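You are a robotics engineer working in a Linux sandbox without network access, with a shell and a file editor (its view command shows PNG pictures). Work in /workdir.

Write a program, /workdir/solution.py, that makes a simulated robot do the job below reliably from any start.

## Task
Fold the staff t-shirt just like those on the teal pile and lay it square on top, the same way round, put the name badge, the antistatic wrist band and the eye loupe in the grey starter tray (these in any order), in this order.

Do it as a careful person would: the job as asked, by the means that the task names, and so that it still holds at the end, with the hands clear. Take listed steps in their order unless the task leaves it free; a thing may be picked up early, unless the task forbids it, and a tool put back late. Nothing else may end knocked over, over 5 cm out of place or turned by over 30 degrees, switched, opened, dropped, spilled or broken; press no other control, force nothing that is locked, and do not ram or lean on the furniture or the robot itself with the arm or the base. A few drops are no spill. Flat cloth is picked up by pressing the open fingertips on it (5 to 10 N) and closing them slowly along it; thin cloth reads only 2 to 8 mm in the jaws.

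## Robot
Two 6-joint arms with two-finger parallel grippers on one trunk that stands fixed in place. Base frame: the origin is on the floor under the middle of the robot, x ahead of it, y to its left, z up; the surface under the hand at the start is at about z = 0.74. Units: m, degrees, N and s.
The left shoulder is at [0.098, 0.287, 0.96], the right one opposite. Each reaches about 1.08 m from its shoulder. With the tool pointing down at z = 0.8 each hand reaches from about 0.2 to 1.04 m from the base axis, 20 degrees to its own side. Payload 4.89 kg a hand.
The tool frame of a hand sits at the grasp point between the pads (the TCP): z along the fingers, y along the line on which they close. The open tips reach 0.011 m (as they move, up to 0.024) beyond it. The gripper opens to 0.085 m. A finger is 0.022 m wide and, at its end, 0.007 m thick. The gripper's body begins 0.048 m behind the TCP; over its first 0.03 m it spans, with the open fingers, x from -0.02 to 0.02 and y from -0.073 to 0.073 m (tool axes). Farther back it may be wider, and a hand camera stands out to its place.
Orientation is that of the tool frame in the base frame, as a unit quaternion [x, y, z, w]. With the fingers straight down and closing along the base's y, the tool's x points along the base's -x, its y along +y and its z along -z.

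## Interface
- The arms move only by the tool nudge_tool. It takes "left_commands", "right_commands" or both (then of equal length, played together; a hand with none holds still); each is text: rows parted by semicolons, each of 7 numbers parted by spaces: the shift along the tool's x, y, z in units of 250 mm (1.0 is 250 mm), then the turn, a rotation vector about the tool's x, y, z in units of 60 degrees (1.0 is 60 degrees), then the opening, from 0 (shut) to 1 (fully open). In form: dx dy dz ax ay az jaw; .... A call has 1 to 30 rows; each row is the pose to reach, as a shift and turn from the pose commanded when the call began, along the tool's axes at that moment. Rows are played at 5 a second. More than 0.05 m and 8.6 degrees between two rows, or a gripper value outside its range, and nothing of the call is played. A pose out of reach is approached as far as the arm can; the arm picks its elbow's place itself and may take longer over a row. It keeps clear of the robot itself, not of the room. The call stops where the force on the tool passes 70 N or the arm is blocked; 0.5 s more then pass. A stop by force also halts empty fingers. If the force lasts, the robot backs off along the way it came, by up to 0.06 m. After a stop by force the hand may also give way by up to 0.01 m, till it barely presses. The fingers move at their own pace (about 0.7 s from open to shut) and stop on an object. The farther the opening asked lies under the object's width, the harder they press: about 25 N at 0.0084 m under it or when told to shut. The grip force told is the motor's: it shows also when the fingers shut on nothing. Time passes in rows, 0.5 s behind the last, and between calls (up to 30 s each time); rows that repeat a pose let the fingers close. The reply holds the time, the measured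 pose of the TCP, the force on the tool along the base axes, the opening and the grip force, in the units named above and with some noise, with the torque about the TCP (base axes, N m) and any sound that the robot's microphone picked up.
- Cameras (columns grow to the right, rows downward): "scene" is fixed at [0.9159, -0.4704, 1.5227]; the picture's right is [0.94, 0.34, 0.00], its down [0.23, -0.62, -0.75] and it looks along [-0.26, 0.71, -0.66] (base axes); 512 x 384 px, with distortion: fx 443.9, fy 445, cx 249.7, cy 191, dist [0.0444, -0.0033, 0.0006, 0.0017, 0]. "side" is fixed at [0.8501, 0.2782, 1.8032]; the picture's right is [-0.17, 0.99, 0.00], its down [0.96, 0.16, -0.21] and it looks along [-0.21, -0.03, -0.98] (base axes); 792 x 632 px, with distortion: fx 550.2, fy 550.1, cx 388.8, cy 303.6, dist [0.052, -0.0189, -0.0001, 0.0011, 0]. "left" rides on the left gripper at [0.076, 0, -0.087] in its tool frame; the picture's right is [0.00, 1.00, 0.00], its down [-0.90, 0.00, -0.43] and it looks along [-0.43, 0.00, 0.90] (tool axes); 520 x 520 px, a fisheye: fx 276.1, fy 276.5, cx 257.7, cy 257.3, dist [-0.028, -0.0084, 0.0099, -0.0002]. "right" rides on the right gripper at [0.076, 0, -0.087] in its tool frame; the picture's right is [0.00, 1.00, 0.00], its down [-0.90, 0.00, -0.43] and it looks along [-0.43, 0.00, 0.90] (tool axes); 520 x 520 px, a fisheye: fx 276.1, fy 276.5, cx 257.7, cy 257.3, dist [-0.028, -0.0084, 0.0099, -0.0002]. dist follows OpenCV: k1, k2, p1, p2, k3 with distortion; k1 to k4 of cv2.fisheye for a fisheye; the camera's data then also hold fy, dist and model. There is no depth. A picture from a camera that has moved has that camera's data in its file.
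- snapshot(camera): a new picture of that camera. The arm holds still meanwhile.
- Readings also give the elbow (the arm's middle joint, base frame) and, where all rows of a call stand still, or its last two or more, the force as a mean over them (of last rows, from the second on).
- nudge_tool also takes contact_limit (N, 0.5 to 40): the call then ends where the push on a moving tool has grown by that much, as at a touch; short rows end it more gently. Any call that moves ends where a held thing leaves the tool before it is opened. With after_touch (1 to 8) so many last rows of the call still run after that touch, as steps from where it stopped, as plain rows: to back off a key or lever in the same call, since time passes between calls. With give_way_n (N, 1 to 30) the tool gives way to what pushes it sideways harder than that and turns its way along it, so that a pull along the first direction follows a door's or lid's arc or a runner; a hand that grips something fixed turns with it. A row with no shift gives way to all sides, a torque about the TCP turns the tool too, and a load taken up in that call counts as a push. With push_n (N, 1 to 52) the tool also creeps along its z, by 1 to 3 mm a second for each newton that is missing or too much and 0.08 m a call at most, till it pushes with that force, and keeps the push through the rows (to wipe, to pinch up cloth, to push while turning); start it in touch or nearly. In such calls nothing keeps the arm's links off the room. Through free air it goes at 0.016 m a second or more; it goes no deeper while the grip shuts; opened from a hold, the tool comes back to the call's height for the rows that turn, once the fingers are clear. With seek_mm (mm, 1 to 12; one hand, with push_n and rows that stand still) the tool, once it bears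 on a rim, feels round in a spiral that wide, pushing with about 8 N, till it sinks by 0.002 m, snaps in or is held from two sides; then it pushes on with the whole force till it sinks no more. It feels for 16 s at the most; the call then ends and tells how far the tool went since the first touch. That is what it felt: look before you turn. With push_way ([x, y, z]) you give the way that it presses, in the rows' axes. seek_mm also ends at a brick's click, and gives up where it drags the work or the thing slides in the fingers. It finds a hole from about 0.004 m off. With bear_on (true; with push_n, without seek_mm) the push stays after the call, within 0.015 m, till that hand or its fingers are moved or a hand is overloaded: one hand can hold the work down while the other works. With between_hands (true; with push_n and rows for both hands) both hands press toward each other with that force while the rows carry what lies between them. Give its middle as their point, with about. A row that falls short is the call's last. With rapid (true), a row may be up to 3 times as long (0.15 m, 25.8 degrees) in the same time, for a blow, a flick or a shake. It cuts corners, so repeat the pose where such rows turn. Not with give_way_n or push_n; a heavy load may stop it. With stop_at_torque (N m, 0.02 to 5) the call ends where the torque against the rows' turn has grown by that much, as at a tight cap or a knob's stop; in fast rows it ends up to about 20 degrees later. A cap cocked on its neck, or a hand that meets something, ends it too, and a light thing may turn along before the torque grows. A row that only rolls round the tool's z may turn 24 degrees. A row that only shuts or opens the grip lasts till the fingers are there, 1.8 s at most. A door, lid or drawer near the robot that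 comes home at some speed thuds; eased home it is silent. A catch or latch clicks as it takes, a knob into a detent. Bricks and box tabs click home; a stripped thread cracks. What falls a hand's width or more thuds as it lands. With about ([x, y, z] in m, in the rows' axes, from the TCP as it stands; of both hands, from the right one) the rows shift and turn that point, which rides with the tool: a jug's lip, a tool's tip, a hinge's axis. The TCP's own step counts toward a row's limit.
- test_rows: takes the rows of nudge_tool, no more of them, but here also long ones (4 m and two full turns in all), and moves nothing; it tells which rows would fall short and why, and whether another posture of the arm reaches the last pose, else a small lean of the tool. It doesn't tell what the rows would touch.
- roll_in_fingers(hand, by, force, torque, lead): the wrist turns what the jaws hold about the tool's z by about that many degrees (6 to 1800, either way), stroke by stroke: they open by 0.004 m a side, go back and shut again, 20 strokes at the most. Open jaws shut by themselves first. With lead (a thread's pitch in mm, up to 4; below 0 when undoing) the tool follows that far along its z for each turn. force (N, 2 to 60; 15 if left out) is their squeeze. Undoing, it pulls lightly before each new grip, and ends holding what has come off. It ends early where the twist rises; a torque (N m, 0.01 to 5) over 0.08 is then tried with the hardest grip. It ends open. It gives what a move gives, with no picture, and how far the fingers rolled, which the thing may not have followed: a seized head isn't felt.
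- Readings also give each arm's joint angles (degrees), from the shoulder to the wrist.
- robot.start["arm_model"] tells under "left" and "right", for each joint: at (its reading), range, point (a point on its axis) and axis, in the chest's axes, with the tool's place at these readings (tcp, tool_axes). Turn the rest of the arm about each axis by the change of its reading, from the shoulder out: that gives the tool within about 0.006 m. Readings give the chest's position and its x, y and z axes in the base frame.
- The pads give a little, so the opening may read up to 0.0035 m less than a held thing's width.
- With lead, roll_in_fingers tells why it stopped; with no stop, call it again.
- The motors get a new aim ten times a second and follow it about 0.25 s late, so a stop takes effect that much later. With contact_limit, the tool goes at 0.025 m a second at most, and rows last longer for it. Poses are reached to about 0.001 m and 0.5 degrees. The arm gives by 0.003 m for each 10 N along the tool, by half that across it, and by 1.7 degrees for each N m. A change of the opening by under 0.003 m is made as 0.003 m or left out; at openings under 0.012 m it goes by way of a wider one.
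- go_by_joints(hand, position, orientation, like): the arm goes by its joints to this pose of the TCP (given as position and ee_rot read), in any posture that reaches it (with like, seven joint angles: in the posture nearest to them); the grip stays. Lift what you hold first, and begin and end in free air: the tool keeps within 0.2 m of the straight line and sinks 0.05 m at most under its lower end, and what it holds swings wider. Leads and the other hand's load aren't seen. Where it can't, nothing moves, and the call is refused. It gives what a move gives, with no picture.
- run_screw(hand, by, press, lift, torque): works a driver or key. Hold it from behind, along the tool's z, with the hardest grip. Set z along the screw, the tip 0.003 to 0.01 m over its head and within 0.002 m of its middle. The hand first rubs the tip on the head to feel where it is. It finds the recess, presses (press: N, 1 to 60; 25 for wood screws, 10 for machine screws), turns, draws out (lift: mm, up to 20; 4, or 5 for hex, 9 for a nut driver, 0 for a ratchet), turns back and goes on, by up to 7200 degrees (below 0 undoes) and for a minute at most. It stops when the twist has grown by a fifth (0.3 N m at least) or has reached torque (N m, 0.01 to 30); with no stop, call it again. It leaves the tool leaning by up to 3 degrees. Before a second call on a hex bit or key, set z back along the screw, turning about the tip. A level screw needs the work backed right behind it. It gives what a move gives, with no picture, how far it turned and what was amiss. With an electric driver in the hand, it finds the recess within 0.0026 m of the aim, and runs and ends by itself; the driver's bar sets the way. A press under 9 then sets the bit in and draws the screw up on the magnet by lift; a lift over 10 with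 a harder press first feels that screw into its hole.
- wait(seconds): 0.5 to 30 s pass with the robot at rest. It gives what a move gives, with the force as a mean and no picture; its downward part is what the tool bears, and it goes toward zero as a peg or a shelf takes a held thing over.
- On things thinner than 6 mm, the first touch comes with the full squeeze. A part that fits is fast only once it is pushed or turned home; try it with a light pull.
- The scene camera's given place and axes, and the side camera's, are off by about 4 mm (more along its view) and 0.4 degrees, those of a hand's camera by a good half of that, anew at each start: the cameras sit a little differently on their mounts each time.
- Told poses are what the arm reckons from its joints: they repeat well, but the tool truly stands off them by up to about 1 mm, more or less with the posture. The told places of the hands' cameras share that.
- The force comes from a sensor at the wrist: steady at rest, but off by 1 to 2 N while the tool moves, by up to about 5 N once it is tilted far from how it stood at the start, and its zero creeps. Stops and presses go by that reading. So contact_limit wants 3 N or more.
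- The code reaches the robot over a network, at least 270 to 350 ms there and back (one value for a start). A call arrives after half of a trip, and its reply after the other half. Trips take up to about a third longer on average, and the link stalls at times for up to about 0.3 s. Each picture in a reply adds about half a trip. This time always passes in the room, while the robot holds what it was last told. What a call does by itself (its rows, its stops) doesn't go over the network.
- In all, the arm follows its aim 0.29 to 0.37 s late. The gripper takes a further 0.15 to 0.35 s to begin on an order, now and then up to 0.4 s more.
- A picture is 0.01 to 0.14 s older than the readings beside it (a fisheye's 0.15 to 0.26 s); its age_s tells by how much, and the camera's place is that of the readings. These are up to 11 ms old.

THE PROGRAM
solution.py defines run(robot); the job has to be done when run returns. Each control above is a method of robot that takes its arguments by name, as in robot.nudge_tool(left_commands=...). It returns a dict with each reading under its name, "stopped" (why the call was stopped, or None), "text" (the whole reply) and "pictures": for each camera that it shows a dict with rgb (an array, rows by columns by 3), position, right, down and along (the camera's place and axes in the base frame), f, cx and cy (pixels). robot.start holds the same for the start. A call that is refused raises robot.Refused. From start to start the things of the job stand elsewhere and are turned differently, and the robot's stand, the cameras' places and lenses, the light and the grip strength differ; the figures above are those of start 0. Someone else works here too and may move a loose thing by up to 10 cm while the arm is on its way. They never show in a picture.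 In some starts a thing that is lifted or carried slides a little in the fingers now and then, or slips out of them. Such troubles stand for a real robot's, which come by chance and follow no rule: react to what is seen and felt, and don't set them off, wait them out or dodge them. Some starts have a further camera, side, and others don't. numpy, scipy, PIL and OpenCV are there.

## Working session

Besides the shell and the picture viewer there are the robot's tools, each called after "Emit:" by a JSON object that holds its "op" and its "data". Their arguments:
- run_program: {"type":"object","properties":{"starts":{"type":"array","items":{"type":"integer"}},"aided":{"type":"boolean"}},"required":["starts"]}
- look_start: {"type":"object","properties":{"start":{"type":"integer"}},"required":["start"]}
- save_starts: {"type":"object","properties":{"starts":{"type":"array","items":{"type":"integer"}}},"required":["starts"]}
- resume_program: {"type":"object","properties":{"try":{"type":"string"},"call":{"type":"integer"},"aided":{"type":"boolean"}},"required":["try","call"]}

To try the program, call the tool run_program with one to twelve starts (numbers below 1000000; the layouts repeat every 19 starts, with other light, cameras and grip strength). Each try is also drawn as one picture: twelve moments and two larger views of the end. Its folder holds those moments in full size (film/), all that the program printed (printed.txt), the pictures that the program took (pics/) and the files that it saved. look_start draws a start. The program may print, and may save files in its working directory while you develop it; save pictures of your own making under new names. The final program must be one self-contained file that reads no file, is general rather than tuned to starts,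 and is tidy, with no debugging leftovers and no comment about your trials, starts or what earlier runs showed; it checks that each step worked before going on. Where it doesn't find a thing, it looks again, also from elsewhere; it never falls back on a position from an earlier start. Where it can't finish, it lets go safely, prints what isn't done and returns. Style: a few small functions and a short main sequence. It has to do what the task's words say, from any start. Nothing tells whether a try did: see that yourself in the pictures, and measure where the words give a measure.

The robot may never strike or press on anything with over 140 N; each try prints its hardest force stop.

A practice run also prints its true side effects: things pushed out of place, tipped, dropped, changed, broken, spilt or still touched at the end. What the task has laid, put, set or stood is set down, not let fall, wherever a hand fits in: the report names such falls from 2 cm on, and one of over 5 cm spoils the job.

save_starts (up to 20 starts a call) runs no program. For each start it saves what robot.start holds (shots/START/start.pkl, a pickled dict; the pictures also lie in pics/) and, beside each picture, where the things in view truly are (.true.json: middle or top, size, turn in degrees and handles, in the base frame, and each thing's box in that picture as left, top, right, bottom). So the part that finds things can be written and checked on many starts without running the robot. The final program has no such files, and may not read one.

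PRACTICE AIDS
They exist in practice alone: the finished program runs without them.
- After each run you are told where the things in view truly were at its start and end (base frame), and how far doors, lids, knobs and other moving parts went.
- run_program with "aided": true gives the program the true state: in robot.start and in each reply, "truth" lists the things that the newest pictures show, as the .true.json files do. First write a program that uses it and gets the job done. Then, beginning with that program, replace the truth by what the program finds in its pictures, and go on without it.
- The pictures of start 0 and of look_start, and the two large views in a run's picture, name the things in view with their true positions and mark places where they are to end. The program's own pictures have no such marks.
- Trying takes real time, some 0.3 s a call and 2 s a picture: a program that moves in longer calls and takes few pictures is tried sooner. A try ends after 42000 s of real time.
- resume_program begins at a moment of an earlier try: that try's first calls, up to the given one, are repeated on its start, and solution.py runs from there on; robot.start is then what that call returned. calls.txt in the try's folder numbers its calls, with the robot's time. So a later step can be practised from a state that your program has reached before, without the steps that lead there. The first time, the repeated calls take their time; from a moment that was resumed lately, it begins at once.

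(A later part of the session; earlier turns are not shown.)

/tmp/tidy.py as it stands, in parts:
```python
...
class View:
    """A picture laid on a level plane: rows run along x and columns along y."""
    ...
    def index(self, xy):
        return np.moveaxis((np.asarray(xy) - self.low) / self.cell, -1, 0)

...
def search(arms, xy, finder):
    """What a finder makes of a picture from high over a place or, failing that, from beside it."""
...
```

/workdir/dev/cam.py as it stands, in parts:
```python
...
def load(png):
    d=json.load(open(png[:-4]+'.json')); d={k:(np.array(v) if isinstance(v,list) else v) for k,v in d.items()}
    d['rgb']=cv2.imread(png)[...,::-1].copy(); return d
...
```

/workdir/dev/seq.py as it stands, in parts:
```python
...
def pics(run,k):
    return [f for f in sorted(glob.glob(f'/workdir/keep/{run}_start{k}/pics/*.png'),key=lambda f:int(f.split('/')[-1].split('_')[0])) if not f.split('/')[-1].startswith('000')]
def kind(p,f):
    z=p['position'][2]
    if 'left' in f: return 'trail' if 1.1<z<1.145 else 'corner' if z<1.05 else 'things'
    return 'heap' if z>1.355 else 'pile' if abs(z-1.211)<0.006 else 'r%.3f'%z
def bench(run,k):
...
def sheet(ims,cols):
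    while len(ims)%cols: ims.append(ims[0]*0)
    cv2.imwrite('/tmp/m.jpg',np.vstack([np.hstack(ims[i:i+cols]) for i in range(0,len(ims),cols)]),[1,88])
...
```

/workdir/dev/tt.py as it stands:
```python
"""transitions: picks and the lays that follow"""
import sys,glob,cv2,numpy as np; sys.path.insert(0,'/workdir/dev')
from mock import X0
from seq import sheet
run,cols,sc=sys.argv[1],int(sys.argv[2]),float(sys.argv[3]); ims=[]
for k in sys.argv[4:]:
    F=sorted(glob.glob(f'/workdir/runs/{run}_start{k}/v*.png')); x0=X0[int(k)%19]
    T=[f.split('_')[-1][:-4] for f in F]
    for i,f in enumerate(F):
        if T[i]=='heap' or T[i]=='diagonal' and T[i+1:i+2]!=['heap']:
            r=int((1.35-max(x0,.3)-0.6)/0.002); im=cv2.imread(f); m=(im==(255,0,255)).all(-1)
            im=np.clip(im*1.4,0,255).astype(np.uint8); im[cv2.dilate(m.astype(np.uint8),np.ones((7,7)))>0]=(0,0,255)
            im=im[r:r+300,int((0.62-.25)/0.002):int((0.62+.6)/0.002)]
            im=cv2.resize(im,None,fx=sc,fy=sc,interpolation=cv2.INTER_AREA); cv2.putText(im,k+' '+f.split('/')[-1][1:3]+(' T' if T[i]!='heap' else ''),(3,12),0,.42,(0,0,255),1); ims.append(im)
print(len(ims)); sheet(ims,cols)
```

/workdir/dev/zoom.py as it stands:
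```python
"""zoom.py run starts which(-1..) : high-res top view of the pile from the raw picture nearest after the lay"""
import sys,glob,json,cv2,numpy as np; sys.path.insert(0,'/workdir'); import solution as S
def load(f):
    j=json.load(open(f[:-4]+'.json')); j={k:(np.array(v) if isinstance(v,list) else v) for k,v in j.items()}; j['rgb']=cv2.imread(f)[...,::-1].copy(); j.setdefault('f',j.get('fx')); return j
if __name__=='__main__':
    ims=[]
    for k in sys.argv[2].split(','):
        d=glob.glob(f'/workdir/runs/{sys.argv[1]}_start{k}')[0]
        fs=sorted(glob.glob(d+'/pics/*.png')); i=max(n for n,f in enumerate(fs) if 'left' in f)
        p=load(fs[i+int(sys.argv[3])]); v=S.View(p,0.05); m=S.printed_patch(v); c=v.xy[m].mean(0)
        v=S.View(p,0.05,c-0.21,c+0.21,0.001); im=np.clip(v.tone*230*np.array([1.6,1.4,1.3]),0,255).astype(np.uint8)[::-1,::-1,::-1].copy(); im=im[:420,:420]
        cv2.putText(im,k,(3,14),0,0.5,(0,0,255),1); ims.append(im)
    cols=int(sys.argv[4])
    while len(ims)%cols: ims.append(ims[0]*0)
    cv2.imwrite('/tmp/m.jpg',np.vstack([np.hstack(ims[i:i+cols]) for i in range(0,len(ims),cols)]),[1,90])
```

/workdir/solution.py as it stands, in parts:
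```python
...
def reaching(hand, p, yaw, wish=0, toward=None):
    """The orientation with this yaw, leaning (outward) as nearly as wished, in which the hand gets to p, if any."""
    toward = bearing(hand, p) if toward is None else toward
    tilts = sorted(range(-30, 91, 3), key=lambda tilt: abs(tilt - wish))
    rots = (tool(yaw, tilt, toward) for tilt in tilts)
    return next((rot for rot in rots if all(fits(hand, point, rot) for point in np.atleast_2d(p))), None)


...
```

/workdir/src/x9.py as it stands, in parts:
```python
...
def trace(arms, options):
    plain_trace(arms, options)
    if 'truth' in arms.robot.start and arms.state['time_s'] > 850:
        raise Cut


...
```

View /tmp/m.jpg

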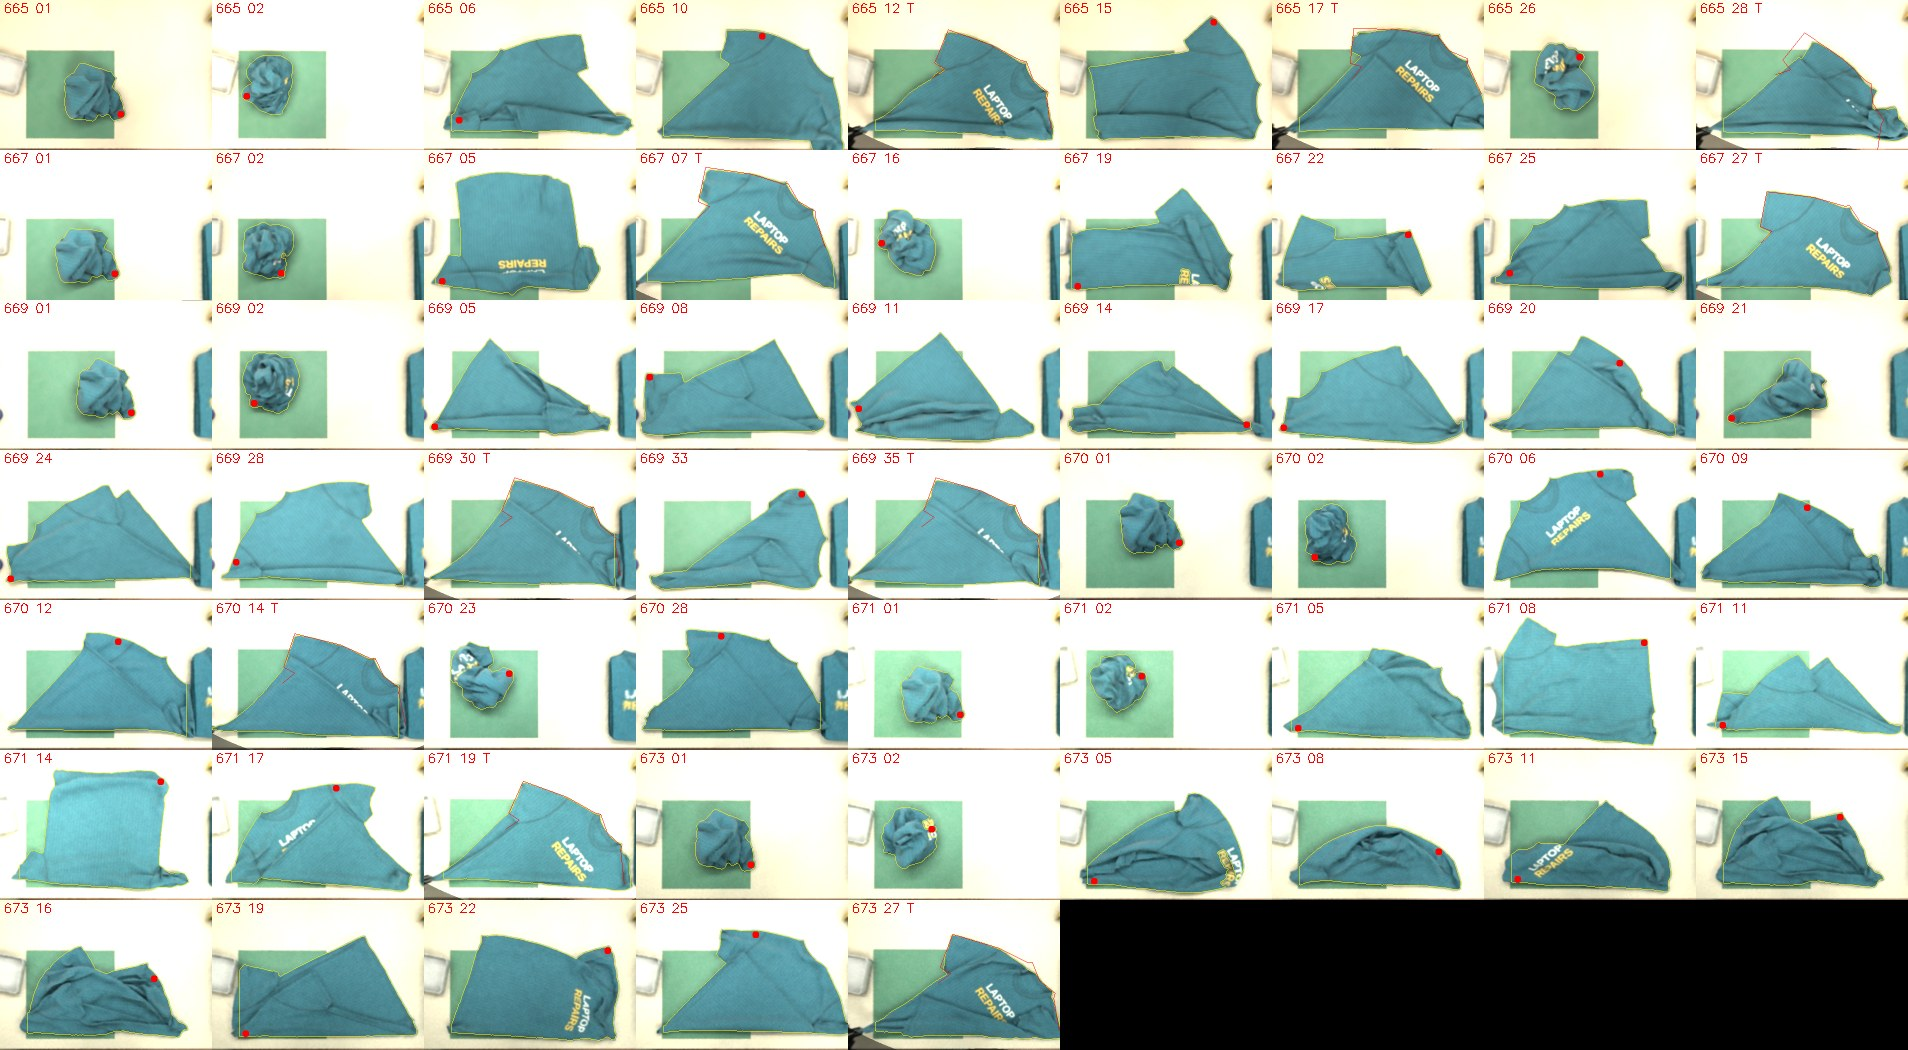

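```bash
cd /workdir; python3 dev/tt.py 053 9 0.5 674 677 678 680 682 683; cat > /tmp/lay.py <<'EOF'
import re,glob,numpy as np
for d in sorted(glob.glob('/workdir/keep/053_start*')):
    own=None; out=[]; L=open(d+'/trace.txt').read().split('\n')
    for i,l in enumerate(L):
        if l.startswith('## diagonal'):
            w=l.split(); nxt=next((q for q in L[i:] if q.strip().startswith('own')),None)
            if not nxt: continue
            own=np.array(eval(nxt.split('own')[1].split('neck')[0])); miss,down,pr=float(w[2]),int(w[3]),int(w[5])
            st='x' if miss>=8 else ('T' if down>0 else 'M')+('' if pr>60 else "'")
            names=['hA','hB','cB','cA']; left=own[:,1].argmax(); free=own[:2,0].argmax()
            out.append('%s(%.1f p%d L=%s free %s z%.0f)'%(st,miss,pr,names[left],names[free],(own[free,2]-.74)*1000))
    print(d[-3:],*out)
EOF
python3 /tmp/lay.py
```

```text
64
665 M'(3.7 p0 L=cB free hB z1) T'(3.5 p0 L=hB free hA z1) T(3.0 p807 L=hA free hB z2) T(7.3 p855 L=hA free hB z9) x(10.6 p35 L=hA free hB z2)
667 x(8.9 p193 L=cB free hB z1) T(4.2 p944 L=hA free hB z2) x(11.8 p84 L=hB free hA z2) x(12.9 p0 L=cA free hA z17) M'(5.4 p0 L=cB free hB z14) T(3.9 p850 L=hA free hB z1)
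669 x(10.4 p0 L=hA free hB z7) x(10.9 p0 L=cB free hB z2) x(8.5 p0 L=hA free hB z15) x(11.7 p0 L=cB free hB z2) x(8.4 p0 L=cB free hB z2) x(9.9 p0 L=hA free hB z7) x(9.5 p0 L=cB free hB z7) M'(4.6 p0 L=cB free hB z2) T(5.4 p203 L=hA free hB z15) T(5.1 p248 L=hA free hB z12)
670 M(4.7 p991 L=cA free hA z1) T'(7.0 p0 L=hA free hB z19) T'(6.1 p0 L=hB free hA z20) T(5.0 p349 L=hA free hB z8) T'(3.6 p0 L=hB free hA z18)
671 x(9.2 p0 L=hB free hA z2) x(10.2 p0 L=cA free hA z5) x(11.9 p0 L=cB free hB z7) x(10.1 p0 L=cA free hA z2) M(5.7 p699 L=cA free hA z10) T(6.4 p866 L=hA free hB z10)
673 x(11.3 p417 L=hB free hB z3) x(14.3 p0 L=cA free hA z20) x(10.0 p806 L=cA free hA z2) x(10.1 p0 L=cB free hA z2) x(10.4 p0 L=cB free hB z9) x(10.3 p740 L=hB free hA z2) T'(4.9 p0 L=hB free hA z22) T(5.2 p919 L=hA free hB z21)
674 M(7.2 p1048 L=cA free hA z2) x(12.5 p422 L=hA free hB z8) x(11.3 p0 L=cB free hB z2) x(11.6 p131 L=cB free hB z2) M'(4.8 p0 L=cB free hB z2) x(12.2 p3 L=hA free hB z17) M'(5.8 p0 L=cB free hB z13)
677 M'(7.1 p0 L=cB free hB z11) x(9.8 p4 L=cA free hA z2) x(9.3 p0 L=hB free hA z2) T(6.5 p813 L=hA free hB z6) T(6.1 p773 L=hA free hB z20) T(5.4 p832 L=hA free hB z21) T(4.2 p734 L=hA free hB z10) T(3.5 p787 L=hA free hB z6)
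678 x(13.7 p253 L=hB free hA z24) M(6.6 p739 L=cA free hA z10) x(10.8 p0 L=hA free hB z13) M'(4.0 p0 L=cB free hB z1) T(4.9 p170 L=hA free hB z14) T(6.0 p63 L=hA free hB z10) T(5.4 p132 L=hA free hB z2) T'(5.7 p10 L=hA free hB z6) T'(4.0 p0 L=hB free hA z21)
680 T(6.6 p763 L=hA free hB z1) x(10.1 p321 L=hA free hB z2) x(8.8 p99 L=cB free hB z2) T(4.2 p836 L=hA free hB z1)
682 x(11.8 p0 L=hB free hA z2) x(12.4 p0 L=hB free hA z5) M(5.3 p137 L=cA free hA z22) T(5.2 p847 L=hA free hB z8) x(11.3 p210 L=hA free hB z11)
683 T'(6.8 p0 L=hB free hA z10) T'(7.4 p57 L=hA free hB z16) T'(4.5 p0 L=hB free hA z15) T(5.9 p793 L=hA free hB z2) x(11.8 p0 L=hA free hB z2) T(4.7 p698 L=hA free hB z2)
```

View /tmp/m.jpg

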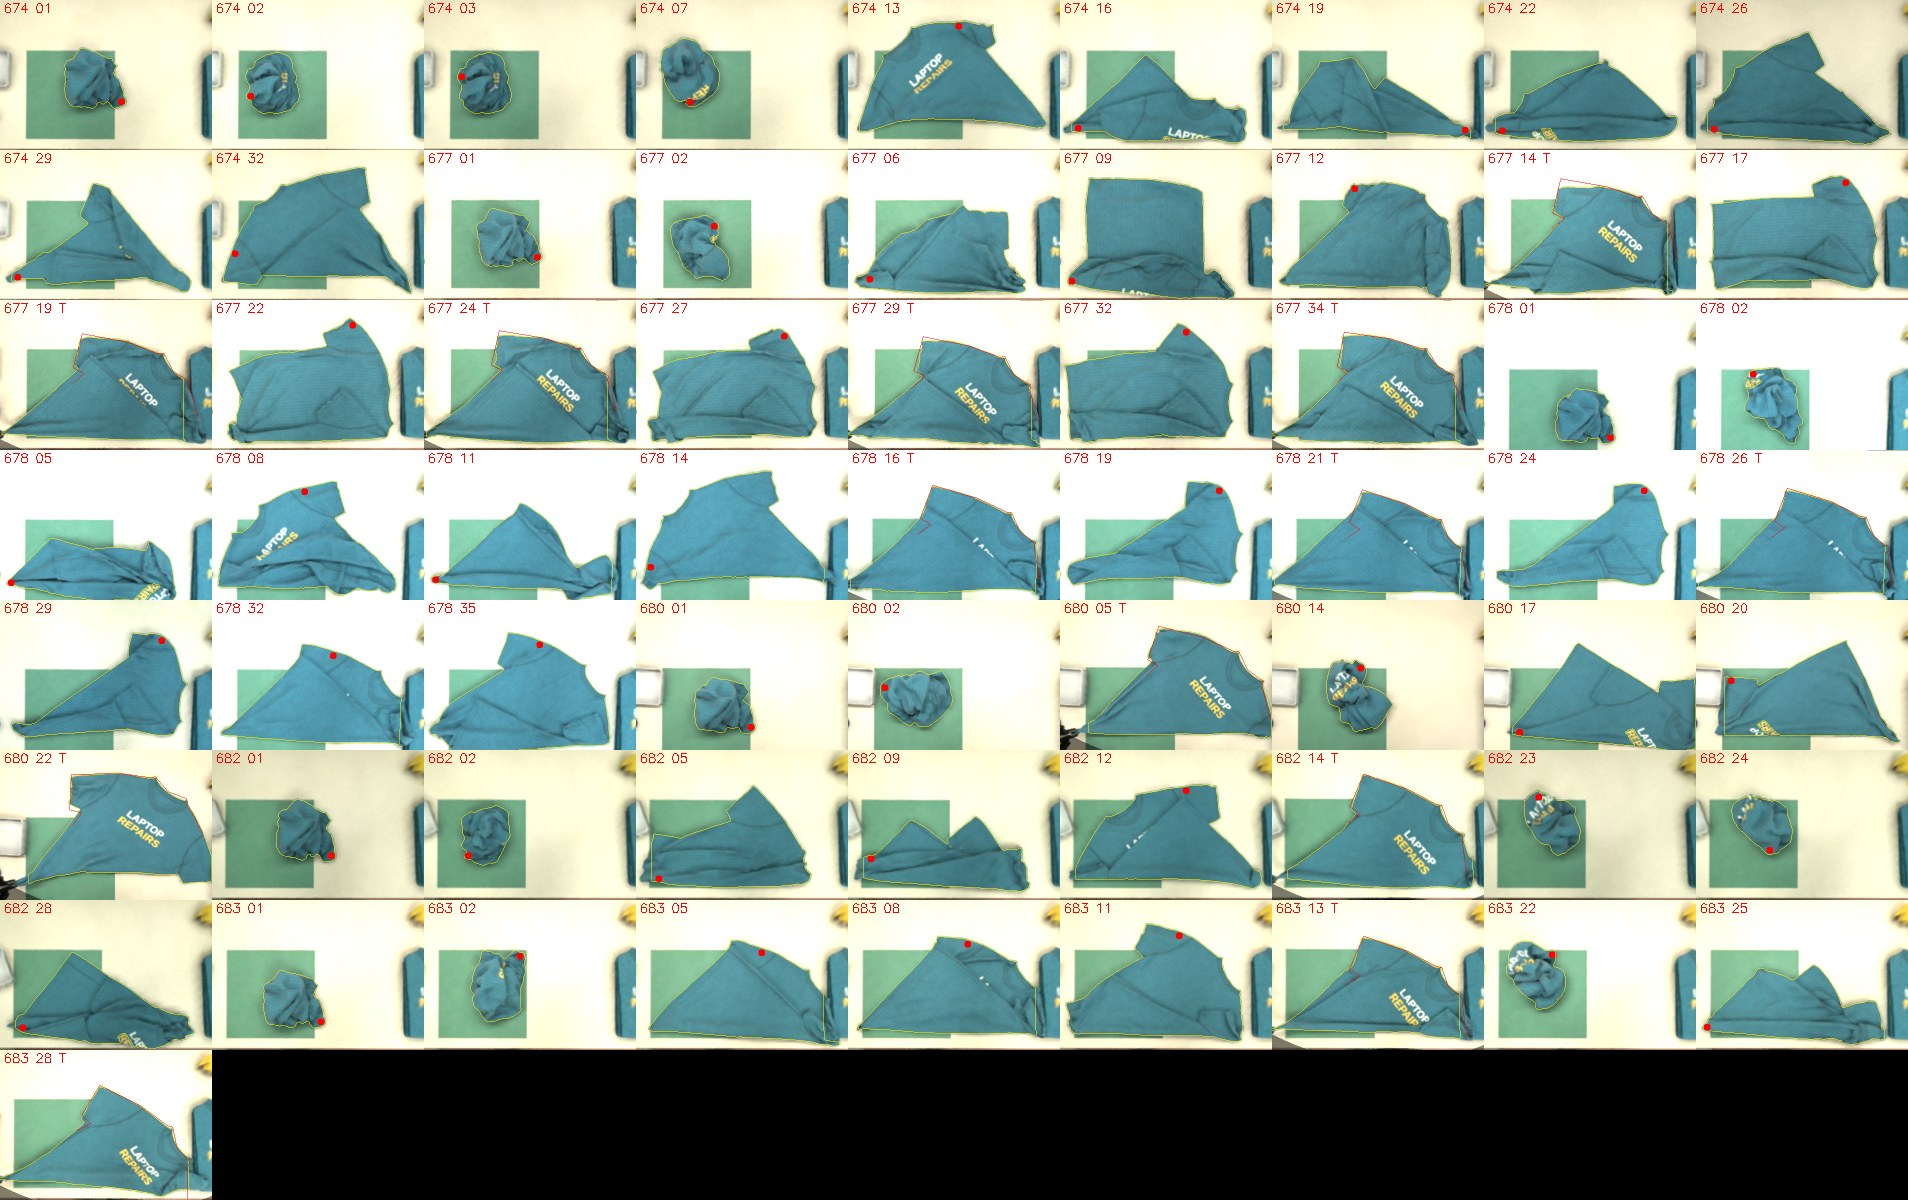

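```bash
cd /workdir; cat > dev/tw.py <<'EOF'
"""twist of the hanging shirt against the turn of the hand"""
import re,glob,sys,numpy as np
hd=lambda v:np.degrees(np.arctan2(v[1],v[0])); wr=lambda a:(a+180)%360-180
rows=[]
for d in sorted(glob.glob('/workdir/keep/053_start*')):
    ev=[]
    for l in open(d+'/trace.txt'):
        s=l.strip()
        if s.startswith('t='):
            r=np.array(eval(re.search(r' r(\[.*?\])',s).group(1))); ev.append(dict(kind='call',t=float(s[2:].split('/')[0]),r=r))
        elif s.startswith('own'): ev[-1].update(own=np.array(eval(s[3:].split('neck')[0])),neck=np.array(eval(s.split('neck')[1].split('open')[0])))
        elif s.startswith('# pinching'): w=s.replace(', ',',').split(); ev.append(dict(kind='pinch',side=int(w[2]),yaw=float(w[4])))
        elif s.startswith('## diagonal'): w=s.split(); ev.append(dict(kind='diag',miss=float(w[2]),down=int(w[3]),pr=int(w[5])))
    for i,e in enumerate(ev):
        if e['kind']=='pinch' and e['side']==-1:
            nx=ev[i+1:]; j=next((j for j,q in enumerate(nx) if q['kind']!='call'),None)
            if j is None or nx[j]['kind']!='pinch' or nx[j]['side']!=1: continue
            C=[q for q in nx[:j] if 'own' in q]; H=[q for q in C if q['r'][2]>1.5]
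            D=next((q for q in nx if q['kind']=='diag'),None)
            if not H or not D: continue
            h=H[-1]; dist=np.linalg.norm(h['own']-h['r'],axis=1); c=2+dist[2:].argmin()
            if dist[c]>0.2: continue
            oc,fh=(3,1) if c==2 else (2,0)
            def n(q): v=(q['own'][oc]+q['neck'])/2-q['own'][fh]; return v
            p=C[0]; dg=p['own'][1-fh]-p['r']; 
            after=next((q for q in nx[nx.index(D) if False else [id(z) for z in nx].index(id(D)):] if 'own' in q),None)
            st='x' if D['miss']>=8 else ('T' if D['down']>0 else 'M')
            print(d[-3:],'t%3.0f'%h['t'],'BA'[c-2],'%.2f'%dist[c],'yaw %4.0f'%e['yaw'],'diag %4.0f'%hd(dg),'neck %4.0f'%wr(hd(p['neck']-p['r'])-hd(dg)),'| hang',*['%4.0f(%.2f)'%(hd(n(q)),np.hypot(*n(q)[:2])) for q in H],'nk %4.0f oc %4.0f fh %4.0f'%tuple(hd(v-h['r']-[.019,.013,0]) for v in (h['neck'],h['own'][oc],h['own'][fh])),'| trail dx %.2f'%n(C[-1])[0],'|',st,'p%d'%D['pr'],'z%.0f'%((after['own'][fh,2]-.74)*1000) if after else '','lyaw %.0f'%nx[j]['yaw'])
EOF
python3 dev/tw.py
```

```text
665 t215 A 0.02 yaw   86 diag -112 neck    6 | hang   15(0.08) nk  138 oc -152 fh -169 | trail dx 0.06 | T p0 z1 lyaw -86
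665 t278 B 0.11 yaw  -12 diag  146 neck   97 | hang -107(0.12) nk  -81 oc  -32 fh   39 | trail dx 0.04 | T p807 z2 lyaw -109
665 t395 B 0.04 yaw  -19 diag  132 neck   78 | hang  -79(0.07) nk   44 oc  -67 fh   67 | trail dx 0.03 | T p855 z9 lyaw -96
665 t807 B 0.10 yaw  -75 diag  147 neck  -49 | hang -172(0.03) nk   55 oc  122 fh   69 | trail dx -0.06 | x p35 z2 lyaw -82
667 t 92 A 0.05 yaw   44 diag   12 neck   52 | hang   45(0.00) nk -172 oc  112 fh  150 | trail dx -0.00 | x p193 z10 lyaw -106
667 t150 B 0.02 yaw  -50 diag  -58 neck  -32 | hang  -40(0.11) nk  149 oc  -50 fh  145 | trail dx 0.07 | T p944 z2 lyaw -76
667 t709 B 0.08 yaw   54 diag  -96 neck   60 | hang  -40(0.01) nk    5 oc  103 fh   69 | trail dx 0.02 | T p850 z1 lyaw -102
669 t 84 B 0.14 yaw  -41 diag    8 neck    3 | hang  132(0.06) nk   23 oc  116 fh  -21 | trail dx -0.08 | x p0 z7 lyaw -98
669 t216 B 0.03 yaw   38 diag -107 neck  -65 | hang -165(0.08) nk  173 oc   67 fh   52 | trail dx -0.13 | x p0 z15 lyaw -87
669 t415 B 0.10 yaw  -66 diag  -87 neck   55 | hang -165(0.07) nk  117 oc   88 fh   58 | trail dx -0.08 | x p0 z7 lyaw -97
669 t662 B 0.07 yaw   70 diag  -93 neck   62 | hang  -40(0.06) nk   23 oc   83 fh   85 | trail dx 0.01 | T p203 z15 lyaw -120
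669 t781 B 0.10 yaw  -31 diag  118 neck   78 | hang   14(0.07) nk  -15 oc   76 fh  153 | trail dx 0.04 | T p248 z12 lyaw -75
670 t184 B 0.08 yaw    5 diag -160 neck  -95 | hang  104(0.12) nk   16 oc   98 fh  -45 | trail dx 0.05 | T p0 z19 lyaw -75
670 t249 A 0.10 yaw  -24 diag   80 neck  154 | hang   27(0.18) nk   52 oc   40 fh -171 | trail dx 0.17 | T p0 z20 lyaw -82
670 t315 B 0.10 yaw  -16 diag  100 neck  141 | hang   -1(0.14) nk   22 oc  -42 fh  179 | trail dx 0.14 | T p349 z8 lyaw -110
670 t794 A 0.04 yaw   72 diag -101 neck   10 | hang -100(0.09) nk  -17 oc  108 fh   66 | trail dx -0.11 | T p0 z18 lyaw -88
671 t 91 A 0.06 yaw  -38 diag  154 neck  -16 | hang -101(0.11) nk   -6 oc  -73 fh   32 | trail dx -0.04 | x p0 z2 lyaw -126
671 t308 B 0.05 yaw  -48 diag  -91 neck    3 | hang  118(0.05) nk  154 oc  -18 fh  -49 | trail dx -0.02 | x p0 z11 lyaw -92
671 t441 B 0.13 yaw    2 diag -177 neck  -75 | hang   69(0.07) nk  -29 oc   26 fh  -64 | trail dx 0.03 | T p866 z10 lyaw -77
673 t535 A 0.03 yaw  -30 diag  116 neck   66 | hang -132(0.09) nk   84 oc  -93 fh   36 | trail dx 0.00 | T p0 z22 lyaw -96
673 t600 B 0.12 yaw   -2 diag  144 neck  107 | hang  -90(0.09) nk  -27 oc   11 fh   48 | trail dx -0.00 | T p919 z21 lyaw -113
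674 t418 B 0.11 yaw    2 diag -153 neck -103 | hang  109(0.03) nk   -7 oc   84 fh   -6 | trail dx -0.03 | x p422 z8 lyaw -90
674 t712 B 0.09 yaw  -46 diag  -90 neck   74 | hang  161(0.10) nk  149 oc   87 fh   17 | trail dx -0.02 | x p3 z17 lyaw -103
677 t161 B 0.06 yaw  -41 diag  -90 neck   49 | hang  114(0.13) nk   82 oc    5 fh  -32 | trail dx 0.01 | x p4 z1 lyaw -73
677 t228 A 0.07 yaw  -55 diag  -55 neck  -23 | hang  -85(0.13) nk  -50 oc -155 fh  115 | trail dx 0.01 | x p0 z2 lyaw -100
677 t294 B 0.04 yaw   31 diag  179 neck   80 | hang -120(0.09) nk   21 oc -112 fh   38 | trail dx -0.12 | T p813 z6 lyaw -84
677 t414 B 0.04 yaw  -33 diag  120 neck   82 | hang  -73(0.02) nk   56 oc  -24 fh   32 | trail dx -0.01 | T p773 z20 lyaw -86
677 t532 B 0.03 yaw  -18 diag  128 neck   77 | hang   46(0.05) nk  -34 oc   34 fh  -76 | trail dx 0.05 | T p832 z21 lyaw -89
677 t646 B 0.04 yaw  -40 diag  122 neck   81 | hang  -50(0.11) nk  -28 oc   22 fh   91 | trail dx 0.07 | T p734 z10 lyaw -90
677 t764 B 0.04 yaw  -33 diag  128 neck   84 | hang  -70(0.04) nk    4 oc  129 fh   72 | trail dx 0.01 | T p787 z6 lyaw -99
678 t220 B 0.09 yaw   11 diag -155 neck  -84 | hang   68(0.10) nk    7 oc  119 fh -100 | trail dx 0.01 | x p0 z13 lyaw -82
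678 t352 B 0.11 yaw   78 diag  -93 neck   68 | hang  -31(0.07) nk  -39 oc   48 fh  101 | trail dx 0.05 | T p170 z14 lyaw -101
678 t474 B 0.11 yaw  -38 diag  118 neck   80 | hang  -14(0.05) nk  -32 oc   27 fh   14 | trail dx 0.04 | T p63 z10 lyaw -81
678 t595 B 0.10 yaw  -33 diag  119 neck   80 | hang   60(0.05) nk   14 oc   47 fh  -35 | trail dx 0.00 | T p132 z2 lyaw -105
678 t714 B 0.09 yaw  -32 diag  120 neck   80 | hang  -85(0.08) nk  -49 oc   42 fh   62 | trail dx -0.01 | T p10 z6 lyaw -89
678 t776 A 0.08 yaw  -17 diag   90 neck  152 | hang  -59(0.11) nk   27 oc   99 fh  101 | trail dx -0.06 | T p0 z21 lyaw -124
680 t126 B 0.04 yaw  -67 diag  -73 neck  -68 | hang -141(0.10) nk  102 oc -149 fh   64 | trail dx -0.08 | T p763 z1 lyaw -90
680 t633 B 0.03 yaw   43 diag -110 neck  -62 | hang  134(0.10) nk  132 oc    5 fh  -27 | trail dx -0.02 | T p836 z1 lyaw -105
682 t186 A 0.09 yaw   90 diag  -96 neck   -4 | hang   30(0.07) nk  -15 oc  -47 fh  -91 | trail dx 0.03 | x p0 z5 lyaw -76
682 t309 B 0.08 yaw    8 diag  155 neck  -48 | hang  -96(0.05) nk  -78 oc   -4 fh    8 | trail dx 0.03 | T p847 z8 lyaw -107
682 t738 B 0.04 yaw   84 diag -122 neck  -43 | hang   17(0.05) nk  129 oc   72 fh  155 | trail dx 0.04 | x p210 z11 lyaw -99
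683 t 83 A 0.05 yaw  -44 diag  146 neck   15 | hang  -86(0.06) nk   46 oc  -58 fh   54 | trail dx -0.05 | T p0 z10 lyaw -107
683 t147 B 0.09 yaw  -18 diag   86 neck  152 | hang   13(0.08) nk   90 oc   32 fh  142 | trail dx 0.11 | T p57 z16 lyaw -104
683 t215 A 0.08 yaw  -14 diag   93 neck  146 | hang  -18(0.07) nk   69 oc   32 fh  106 | trail dx 0.07 | T p0 z15 lyaw -86
683 t277 B 0.11 yaw  -20 diag  122 neck  108 | hang  -64(0.12) nk  -22 oc   12 fh   83 | trail dx 0.04 | T p793 z2 lyaw -89
683 t658 B 0.19 yaw  -52 diag  137 neck  -56 | hang  132(0.05) nk   43 oc  118 fh    9 | trail dx -0.06 | x p0 z2 lyaw -88
683 t757 B 0.03 yaw   76 diag -108 neck  -24 | hang  100(0.09) nk  -70 oc  -35 fh  -74 | trail dx 0.01 | T p698 z2 lyaw -104
```

```bash
cd /workdir; cat > dev/lf.py <<'EOF'
import re,glob,sys,numpy as np
f=lambda v:'(%s)'%' '.join('%4.0f'%(a*1000) for a in v)
for d in sorted(glob.glob('/workdir/keep/053_start*')):
    ev=[]
    for l in open(d+'/trace.txt'):
        s=l.strip()
        if s.startswith('t='):
            g=lambda h:np.array(eval(re.search(r' %s(\[.*?\])'%h,s).group(1))); ev.append(dict(t=float(s[2:].split('/')[0]),r=g('r'),l=g('l'),s=s,w=re.findall(r' w([\d.]+)',s)))
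        elif s.startswith('own'): ev[-1].update(own=np.array(eval(s[3:].split('neck')[0])))
        elif s.startswith('## flat'):
            i=max(j for j,e in enumerate(ev) if 'contact_limit' in e['s']); a,e=ev[i-1],ev[i]
            k=next(j for j in range(i,len(ev)) if ev[j]['l'][2]<.76); z=ev[k]
            if 'own' not in e or 'own' not in z or 'own' not in a: print(d[-3:],'no truth'); continue
            print(d[-3:],'t%3.0f'%e['t'],'w',*e['w'],'span %.3f'%np.linalg.norm(e['l']-e['r']),'hA-L',f(e['own'][0]-e['l']),'hB-L before',f(a['own'][1]-a['l']),'after',f(e['own'][1]-e['l']),'cB-R',f(e['own'][2]-e['r']),'| laid hB',f(z['own'][1,:2]-(z['r'][0],e['l'][1])),'cB',f(z['own'][2,:1]-z['r'][:1]),'|',s[8:])
EOF
python3 dev/lf.py
```

```text
Traceback (most recent call last):
  File "/workdir/dev/lf.py", line 12, in <module>
    k=next(j for j in range(i,len(ev)) if ev[j]['l'][2]<.76); z=ev[k]
StopIteration
```

```bash
cd /workdir; sed -i "s/ev\[j\]\['l'\]\[2\]<.76/ev[j]['l'][2]<.8/" dev/lf.py; python3 dev/lf.py
```

```text
665 t338 w 6.0 3.2 span 0.642 hA-L (  26    7  -33) hB-L before (  35   36 -361) after (  50   10 -364) cB-R (   0  158 -487) | laid hB ( 306   28) cB ( 487) | 0.004 99 crease [-0.151, -0.068]
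665 t453 w 4.0 3.2 span 0.640 hA-L (  19   10  -17) hB-L before (  32    0 -451) after (   5  -33 -450) cB-R (   9   83 -495) | laid hB ( 396  -31) cB ( 489) | 0.004 88 crease [-0.134, -0.152]
667 t206 w 3.1 3.7 span 0.658 hA-L (  21   12  -17) hB-L before (  53    3 -447) after (  15  -35 -450) cB-R (   1  120 -486) | laid hB ( 394  -34) cB ( 472) | 0.003 87 crease [-0.126, -0.157]
667 t770 w 3.1 4.7 span 0.654 hA-L (  28    6  -20) hB-L before (  48   12 -409) after (  27  -18 -411) cB-R (  15  122 -500) | laid hB ( 347  -25) cB ( 487) | 0.006 93 crease [-0.133, -0.101]
669 t720 w 3.9 3.3 span 0.662 hA-L (  14   13  -11) hB-L before (  83 -374 -226) after (  65 -418 -157) cB-R ( -29  141 -454) | laid hB ( 104 -414) cB ( 343) | 0.016 77 crease [-0.053, -0.203]
670 t380 w 4.8 4.0 span 0.664 hA-L (  10   19   -9) hB-L before (  76 -372 -191) after ( -37  -25 -436) cB-R (   9  126 -498) | laid hB ( 396  -13) cB ( 505) | 0.004 90 crease [-0.149, -0.157]
671 t504 w 4.2 3.0 span 0.660 hA-L (  21   14  -15) hB-L before (  12    9 -440) after (  28  -31 -440) cB-R (  33  124 -499) | laid hB ( 406  -31) cB ( 504) | 0.005 90 crease [-0.14, -0.135]
673 t664 w 3.9 3.1 span 0.664 hA-L (  10    2   -8) hB-L before ( -13  -14 -389) after (  25  -46 -388) cB-R ( -16  174 -484) | laid hB ( 299  -53) cB ( 474) | 0.008 94 crease [-0.143, -0.108]
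677 t357 w 4.0 4.3 span 0.664 hA-L (  18   16  -17) hB-L before (  44    4 -424) after (   4  -22 -417) cB-R (   0  116 -470) | laid hB ( 322  -21) cB ( 421) | 0.006 91 crease [-0.107, -0.097]
677 t473 w 3.2 4.0 span 0.664 hA-L (  23   12  -17) hB-L before (  77 -396 -182) after (  48 -434  -74) cB-R (  -4  131 -490) | laid hB ( 251  -29) cB ( 468) | 0.008 96 crease [-0.157, -0.116]
677 t590 w 3.2 4.7 span 0.663 hA-L (  23   13  -18) hB-L before (  51   -7 -374) after ( -36  -31 -364) cB-R ( -15  124 -474) | laid hB ( 238  -38) cB ( 419) | 0.01 95 crease [-0.117, -0.082]
677 t701 w 4.3 3.2 span 0.631 hA-L (  27  -24  -28) hB-L before ( -21    4 -335) after ( -18   -1 -335) cB-R (  -1  161 -489) | laid hB ( 230    1) cB ( 451) | 0.006 96 crease [-0.127, -0.087]
678 t413 w 3.3 4.4 span 0.636 hA-L (  25    8  -41) hB-L before (  72 -371 -209) after (  59 -394 -167) cB-R ( -42  140 -436) | laid hB ( 113 -392) cB ( 379) | 0.014 76 crease [-0.05, -0.185]
678 t531 w 3.3 4.4 span 0.647 hA-L (  16   20  -14) hB-L before (  84 -360 -232) after (  64 -397 -176) cB-R ( -41  150 -430) | laid hB ( 126 -395) cB ( 361) | 0.014 75 crease [-0.043, -0.215]
678 t656 w 4.1 4.8 span 0.651 hA-L (  17    5  -13) hB-L before (  76 -368 -229) after (  54 -404 -176) cB-R ( -38  148 -441) | laid hB ( 119 -399) cB ( 365) | 0.014 78 crease [-0.038, -0.185]
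680 t190 w 4.4 4.4 span 0.665 hA-L (  17   13  -19) hB-L before (  30   10 -414) after (  20  -27 -417) cB-R (   4  146 -483) | laid hB ( 358  -28) cB ( 468) | 0.003 89 crease [-0.133, -0.143]
680 t695 w 4.0 4.4 span 0.652 hA-L (  27   10  -21) hB-L before (  84   10 -421) after (  43  -20 -426) cB-R (  22  133 -494) | laid hB ( 394  -24) cB ( 492) | 0.005 89 crease [-0.149, -0.138]
682 t365 w 4.3 4.3 span 0.651 hA-L (  11   15   -8) hB-L before (  67   15 -426) after (  11  -15 -431) cB-R (  25  115 -498) | laid hB ( 387   -4) cB ( 501) | 0.004 92 crease [-0.147, -0.135]
683 t336 w 4.1 4.4 span 0.653 hA-L (  26    7  -17) hB-L before (  46   15 -434) after (   9  -17 -435) cB-R (   5  125 -485) | laid hB ( 364  -15) cB ( 474) | 0.004 90 crease [-0.122, -0.115]
```

```bash
cd /workdir; nproc; cat > dev/co.py <<'EOF'
import sys; sys.path.insert(0,'/workdir/dev')
from seq import *
run=sys.argv[1]; ims=[]
def cut(p,lo,label):
    v=S.View(p,0.008,lo,np.add(lo,(.4,.3)),0.00125); im=np.clip(v.tone*340,0,255).astype(np.uint8)[::-1,::-1,::-1][:318,:238].copy(); cv2.putText(im,label,(3,14),0,.45,(0,0,255),1); return im
for k in map(int,sys.argv[2:]):
    b=bench(run,k); F=pics(run,k); P=[load(f) for f in F]
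    for i,(f,p) in enumerate(zip(F,P)):
        if 'left' in f and kind(p,f)=='corner' and i+1<len(F) and 'right' in F[i-1]:
            lo=(b.near-.07,b.left-.24); ims+=[cut(P[j],lo,f'{k}:{j}') for j in (i-1,i)]
sheet(ims,8)
EOF
python3 dev/co.py 053 677 673 665 667 670 671 683
```

```text
2
```

View /tmp/m.jpg

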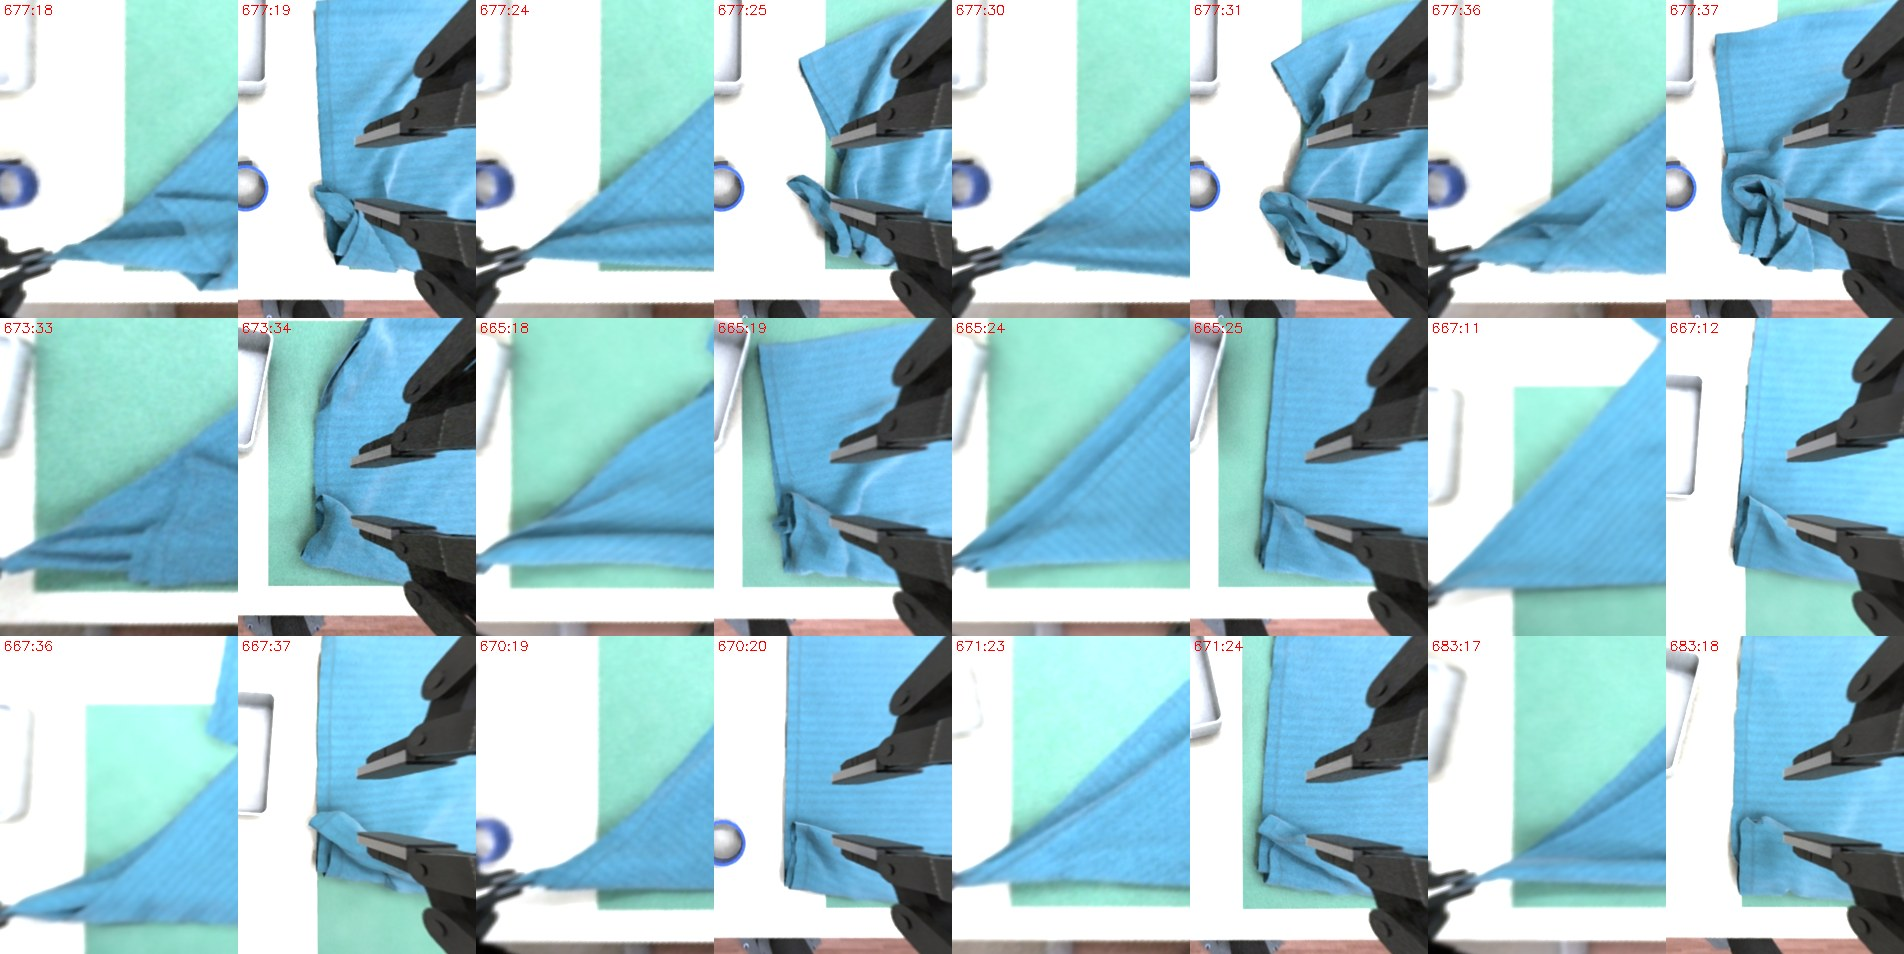

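```bash
cd /workdir; python3 - <<'EOF'
import solution as S, numpy as np
t=lambda h,p,yaw:(lambda r:None if r is None else round(np.degrees(np.arccos(-r.apply([0,0,1])[2]))))(S.reaching(h,np.array(p),yaw,75))
for hem in (.208,.15,.10):
    print(hem,*[f"{x}: L{t('left',[x,hem,1.32],-90)}/{t('left',[x,hem,1.27],-90)} R{t('right',[x,hem-.62,1.25],90)}/{t('right',[x,hem-.62,1.2],90)} |" for x in (1.01,1.03,1.04,1.05,1.06,1.07)])
EOF
for k in 665 667 670 671 673 680 682 683; do echo == $k; grep -E '^(strip|double|parcel|middles|check|HOME folded|HOME yellow|slid)' keep/053_start$k/log.txt | sed 's/ at \[.*//; s/ own print.*//; s/folded teal t-shirt//' | tr '\n' ';' | cut -c1-1000; echo; done
```

```text
0.208 1.01: L75/75 R75/75 | 1.03: L75/75 R75/75 | 1.04: L75/75 R75/75 | 1.05: L75/75 R75/75 | 1.06: L75/75 R75/75 | 1.07: L81/75 R75/75 |
0.15 1.01: L75/75 R75/75 | 1.03: L75/75 R75/75 | 1.04: L75/75 R75/75 | 1.05: L78/75 R75/75 | 1.06: L87/75 R75/75 | 1.07: LNone/78 R75/75 |
0.1 1.01: L75/75 R75/75 | 1.03: L75/75 R75/75 | 1.04: L81/75 R75/75 | 1.05: LNone/75 R75/75 | 1.06: LNone/81 R75/75 | 1.07: LNone/None R75/75 |
== 665
slid [0.0, 0.0] 180.0;strip 90 w [0.266, 0.259] l 0.67 skew -0.013 out 0.018;double 87 w [0.271, 0.28] l 0.395 skew 0.004 out 0.01;parcel 82 w [0.281, 0.276] l 0.227 skew 0.008 out 0.007;slid [-0.001, 0.002] 182.0;slid [-0.013, 0.005] 181.3;middles 0.002 -0.001 levels -0.075 -0.059;check [0.006, 0.005] [0.009, 0.022];slid [0.003, -0.003] 181.0;slid [0.007, 0.007] 182.7;HOME  [0.661, -0.629, 0.769] -89.0;slid [0.007, -0.0] 181.0;

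== 667
slid [0.001, 0.003] 181.2;strip 90 w [0.277, 0.26] l 0.672 skew -0.012 out 0.02;double 88 w [0.278, 0.278] l 0.396 skew -0.001 out 0.008;parcel 79 w [0.293, 0.274] l 0.22 skew -0.0 out 0.01;slid [-0.0, 0.002] 182.6;middles 0.002 -0.004 levels -0.06 -0.062;check [0.002, 0.0] [0.014, 0.016];slid [-0.011, -0.005] 179.6;HOME  [0.45, -0.59, 0.769] -87.0;slid [-0.003, 0.002] 181.6;strip 91 w [0.268, 0.28] l 0.666 skew -0.007 out 0.018;

== 670
slid [0.0, 0.002] 180.0;strip 91 w [0.274, 0.26] l 0.671 skew -0.012 out 0.012;double 84 w [0.274, 0.297] l 0.38 skew -0.003 out 0.007;parcel 79 w [0.292, 0.287] l 0.207 skew 0.003 out 0.008;slid [-0.005, 0.006] 182.3;slid [-0.011, 0.011] 181.0;middles 0.005 0.002 levels -0.109 -0.093;check [0.012, 0.011] [0.02, 0.007];slid [-0.011, 0.002] 180.7;slid [-0.016, -0.009] 178.3;HOME  [0.691, -0.627, 0.769] -90.0;

== 671
slid [0.0, 0.001] 180.0;strip 90 w [0.28, 0.271] l 0.672 skew -0.012 out 0.012;double 87 w [0.278, 0.293] l 0.392 skew 0.003 out 0.007;parcel 84 w [0.292, 0.287] l 0.216 skew 0.001 out 0.012;slid [-0.001, 0.007] 180.7;slid [-0.014, 0.009] 181.0;middles 0.0 -0.001 levels -0.097 -0.083;check [0.017, 0.007] [0.026, 0.015];slid [-0.004, -0.008] 179.3;slid [-0.003, -0.004] 180.7;HOME  [0.705, -0.626, 0.769] -89.0;HOME  [0.716, -0.63, 0.749] -91.0;

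== 673
slid [0.001, -0.002] 181.0;strip 89 w [0.27, 0.27] l 0.647 skew -0.026 out 0.019;double 88 w [0.267, 0.305] l 0.389 skew 0.011 out 0.01;parcel 84 w [0.289, 0.295] l 0.22 skew 0.016 out 0.007;slid [-0.003, 0.002] 182.3;slid [-0.013, 0.006] 182.0;

== 680
slid [0.001, 0.001] 180.0;strip 89 w [0.265, 0.261] l 0.672 skew -0.011 out 0.012;double 89 w [0.264, 0.269] l 0.388 skew 0.005 out 0.008;parcel 87 w [0.271, 0.26] l 0.214 skew 0.01 out 0.013;slid [-0.003, 0.002] 182.0;middles 0.001 -0.004 levels -0.083 -0.075;check [0.0, 0.009] [-0.006, 0.014];slid [-0.016, -0.0] 180.3;HOME  [0.445, -0.604, 0.769] -88.0;HOME  [0.451, -0.605, 0.749] -90.0;slid [-0.007, -0.001] 180.7;strip 90 w [0.277, 0.265] l 0.674 skew -0.014 out 0.013;double 88 w [0.276, 0.282] l 0.391 skew 0.001 out 0.007;parcel 75 w [0.29, 0.274] l 0.217 skew 0.012 out 0.014;

== 682
slid [0.001, 0.001] 182.0;strip 91 w [0.272, 0.275] l 0.664 skew 0.004 out 0.01;double 89 w [0.27, 0.291] l 0.385 skew 0.016 out 0.008;parcel 89 w [0.288, 0.279] l 0.21 skew 0.002 out 0.01;slid [-0.003, 0.004] 183.3;middles 0.005 -0.004 levels -0.093 -0.079;check [0.0, 0.002] [0.012, 0.018];slid [-0.008, -0.003] 180.0;HOME  [0.65, -0.56, 0.769] -86.0;HOME  [0.656, -0.559, 0.749] -88.0;slid [-0.004, 0.001] 183.0;

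== 683
slid [-0.001, -0.002] 180.9;strip 89 w [0.276, 0.265] l 0.666 skew -0.008 out 0.012;double 87 w [0.285, 0.28] l 0.391 skew 0.008 out 0.007;parcel 78 w [0.302, 0.266] l 0.22 skew 0.015 out 0.017;slid [-0.004, -0.001] 183.6;middles -0.001 -0.003 levels -0.069 -0.063;check [0.022, 0.002] [0.015, 0.019];slid [-0.014, -0.005] 181.9;HOME  [0.599, -0.532, 0.769] -87.0;HOME  [0.604, -0.531, 0.749] -89.0;slid [-0.007, -0.002] 181.9;
```

```bash
cd /workdir; python3 - <<'EOF'
import glob,cv2,numpy as np,sys
sys.path.insert(0,'dev'); from seq import sheet
ims=[]
for f in sorted(glob.glob('runs/053_start*/v*laid.png')):
    im=cv2.imread(f); m=(im==(0,0,255)).all(-1); r,c=[int(a.mean()) for a in np.nonzero(m)]
    im=cv2.resize(np.clip(im[r-115:r+115,c-95:c+95]*1.35,0,255).astype(np.uint8),None,fx=1.6,fy=1.6); cv2.putText(im,f[14:17],(3,14),0,.5,(0,0,255),1); ims.append(im)
sheet(ims,4)
EOF
```

```text
(no output)
```

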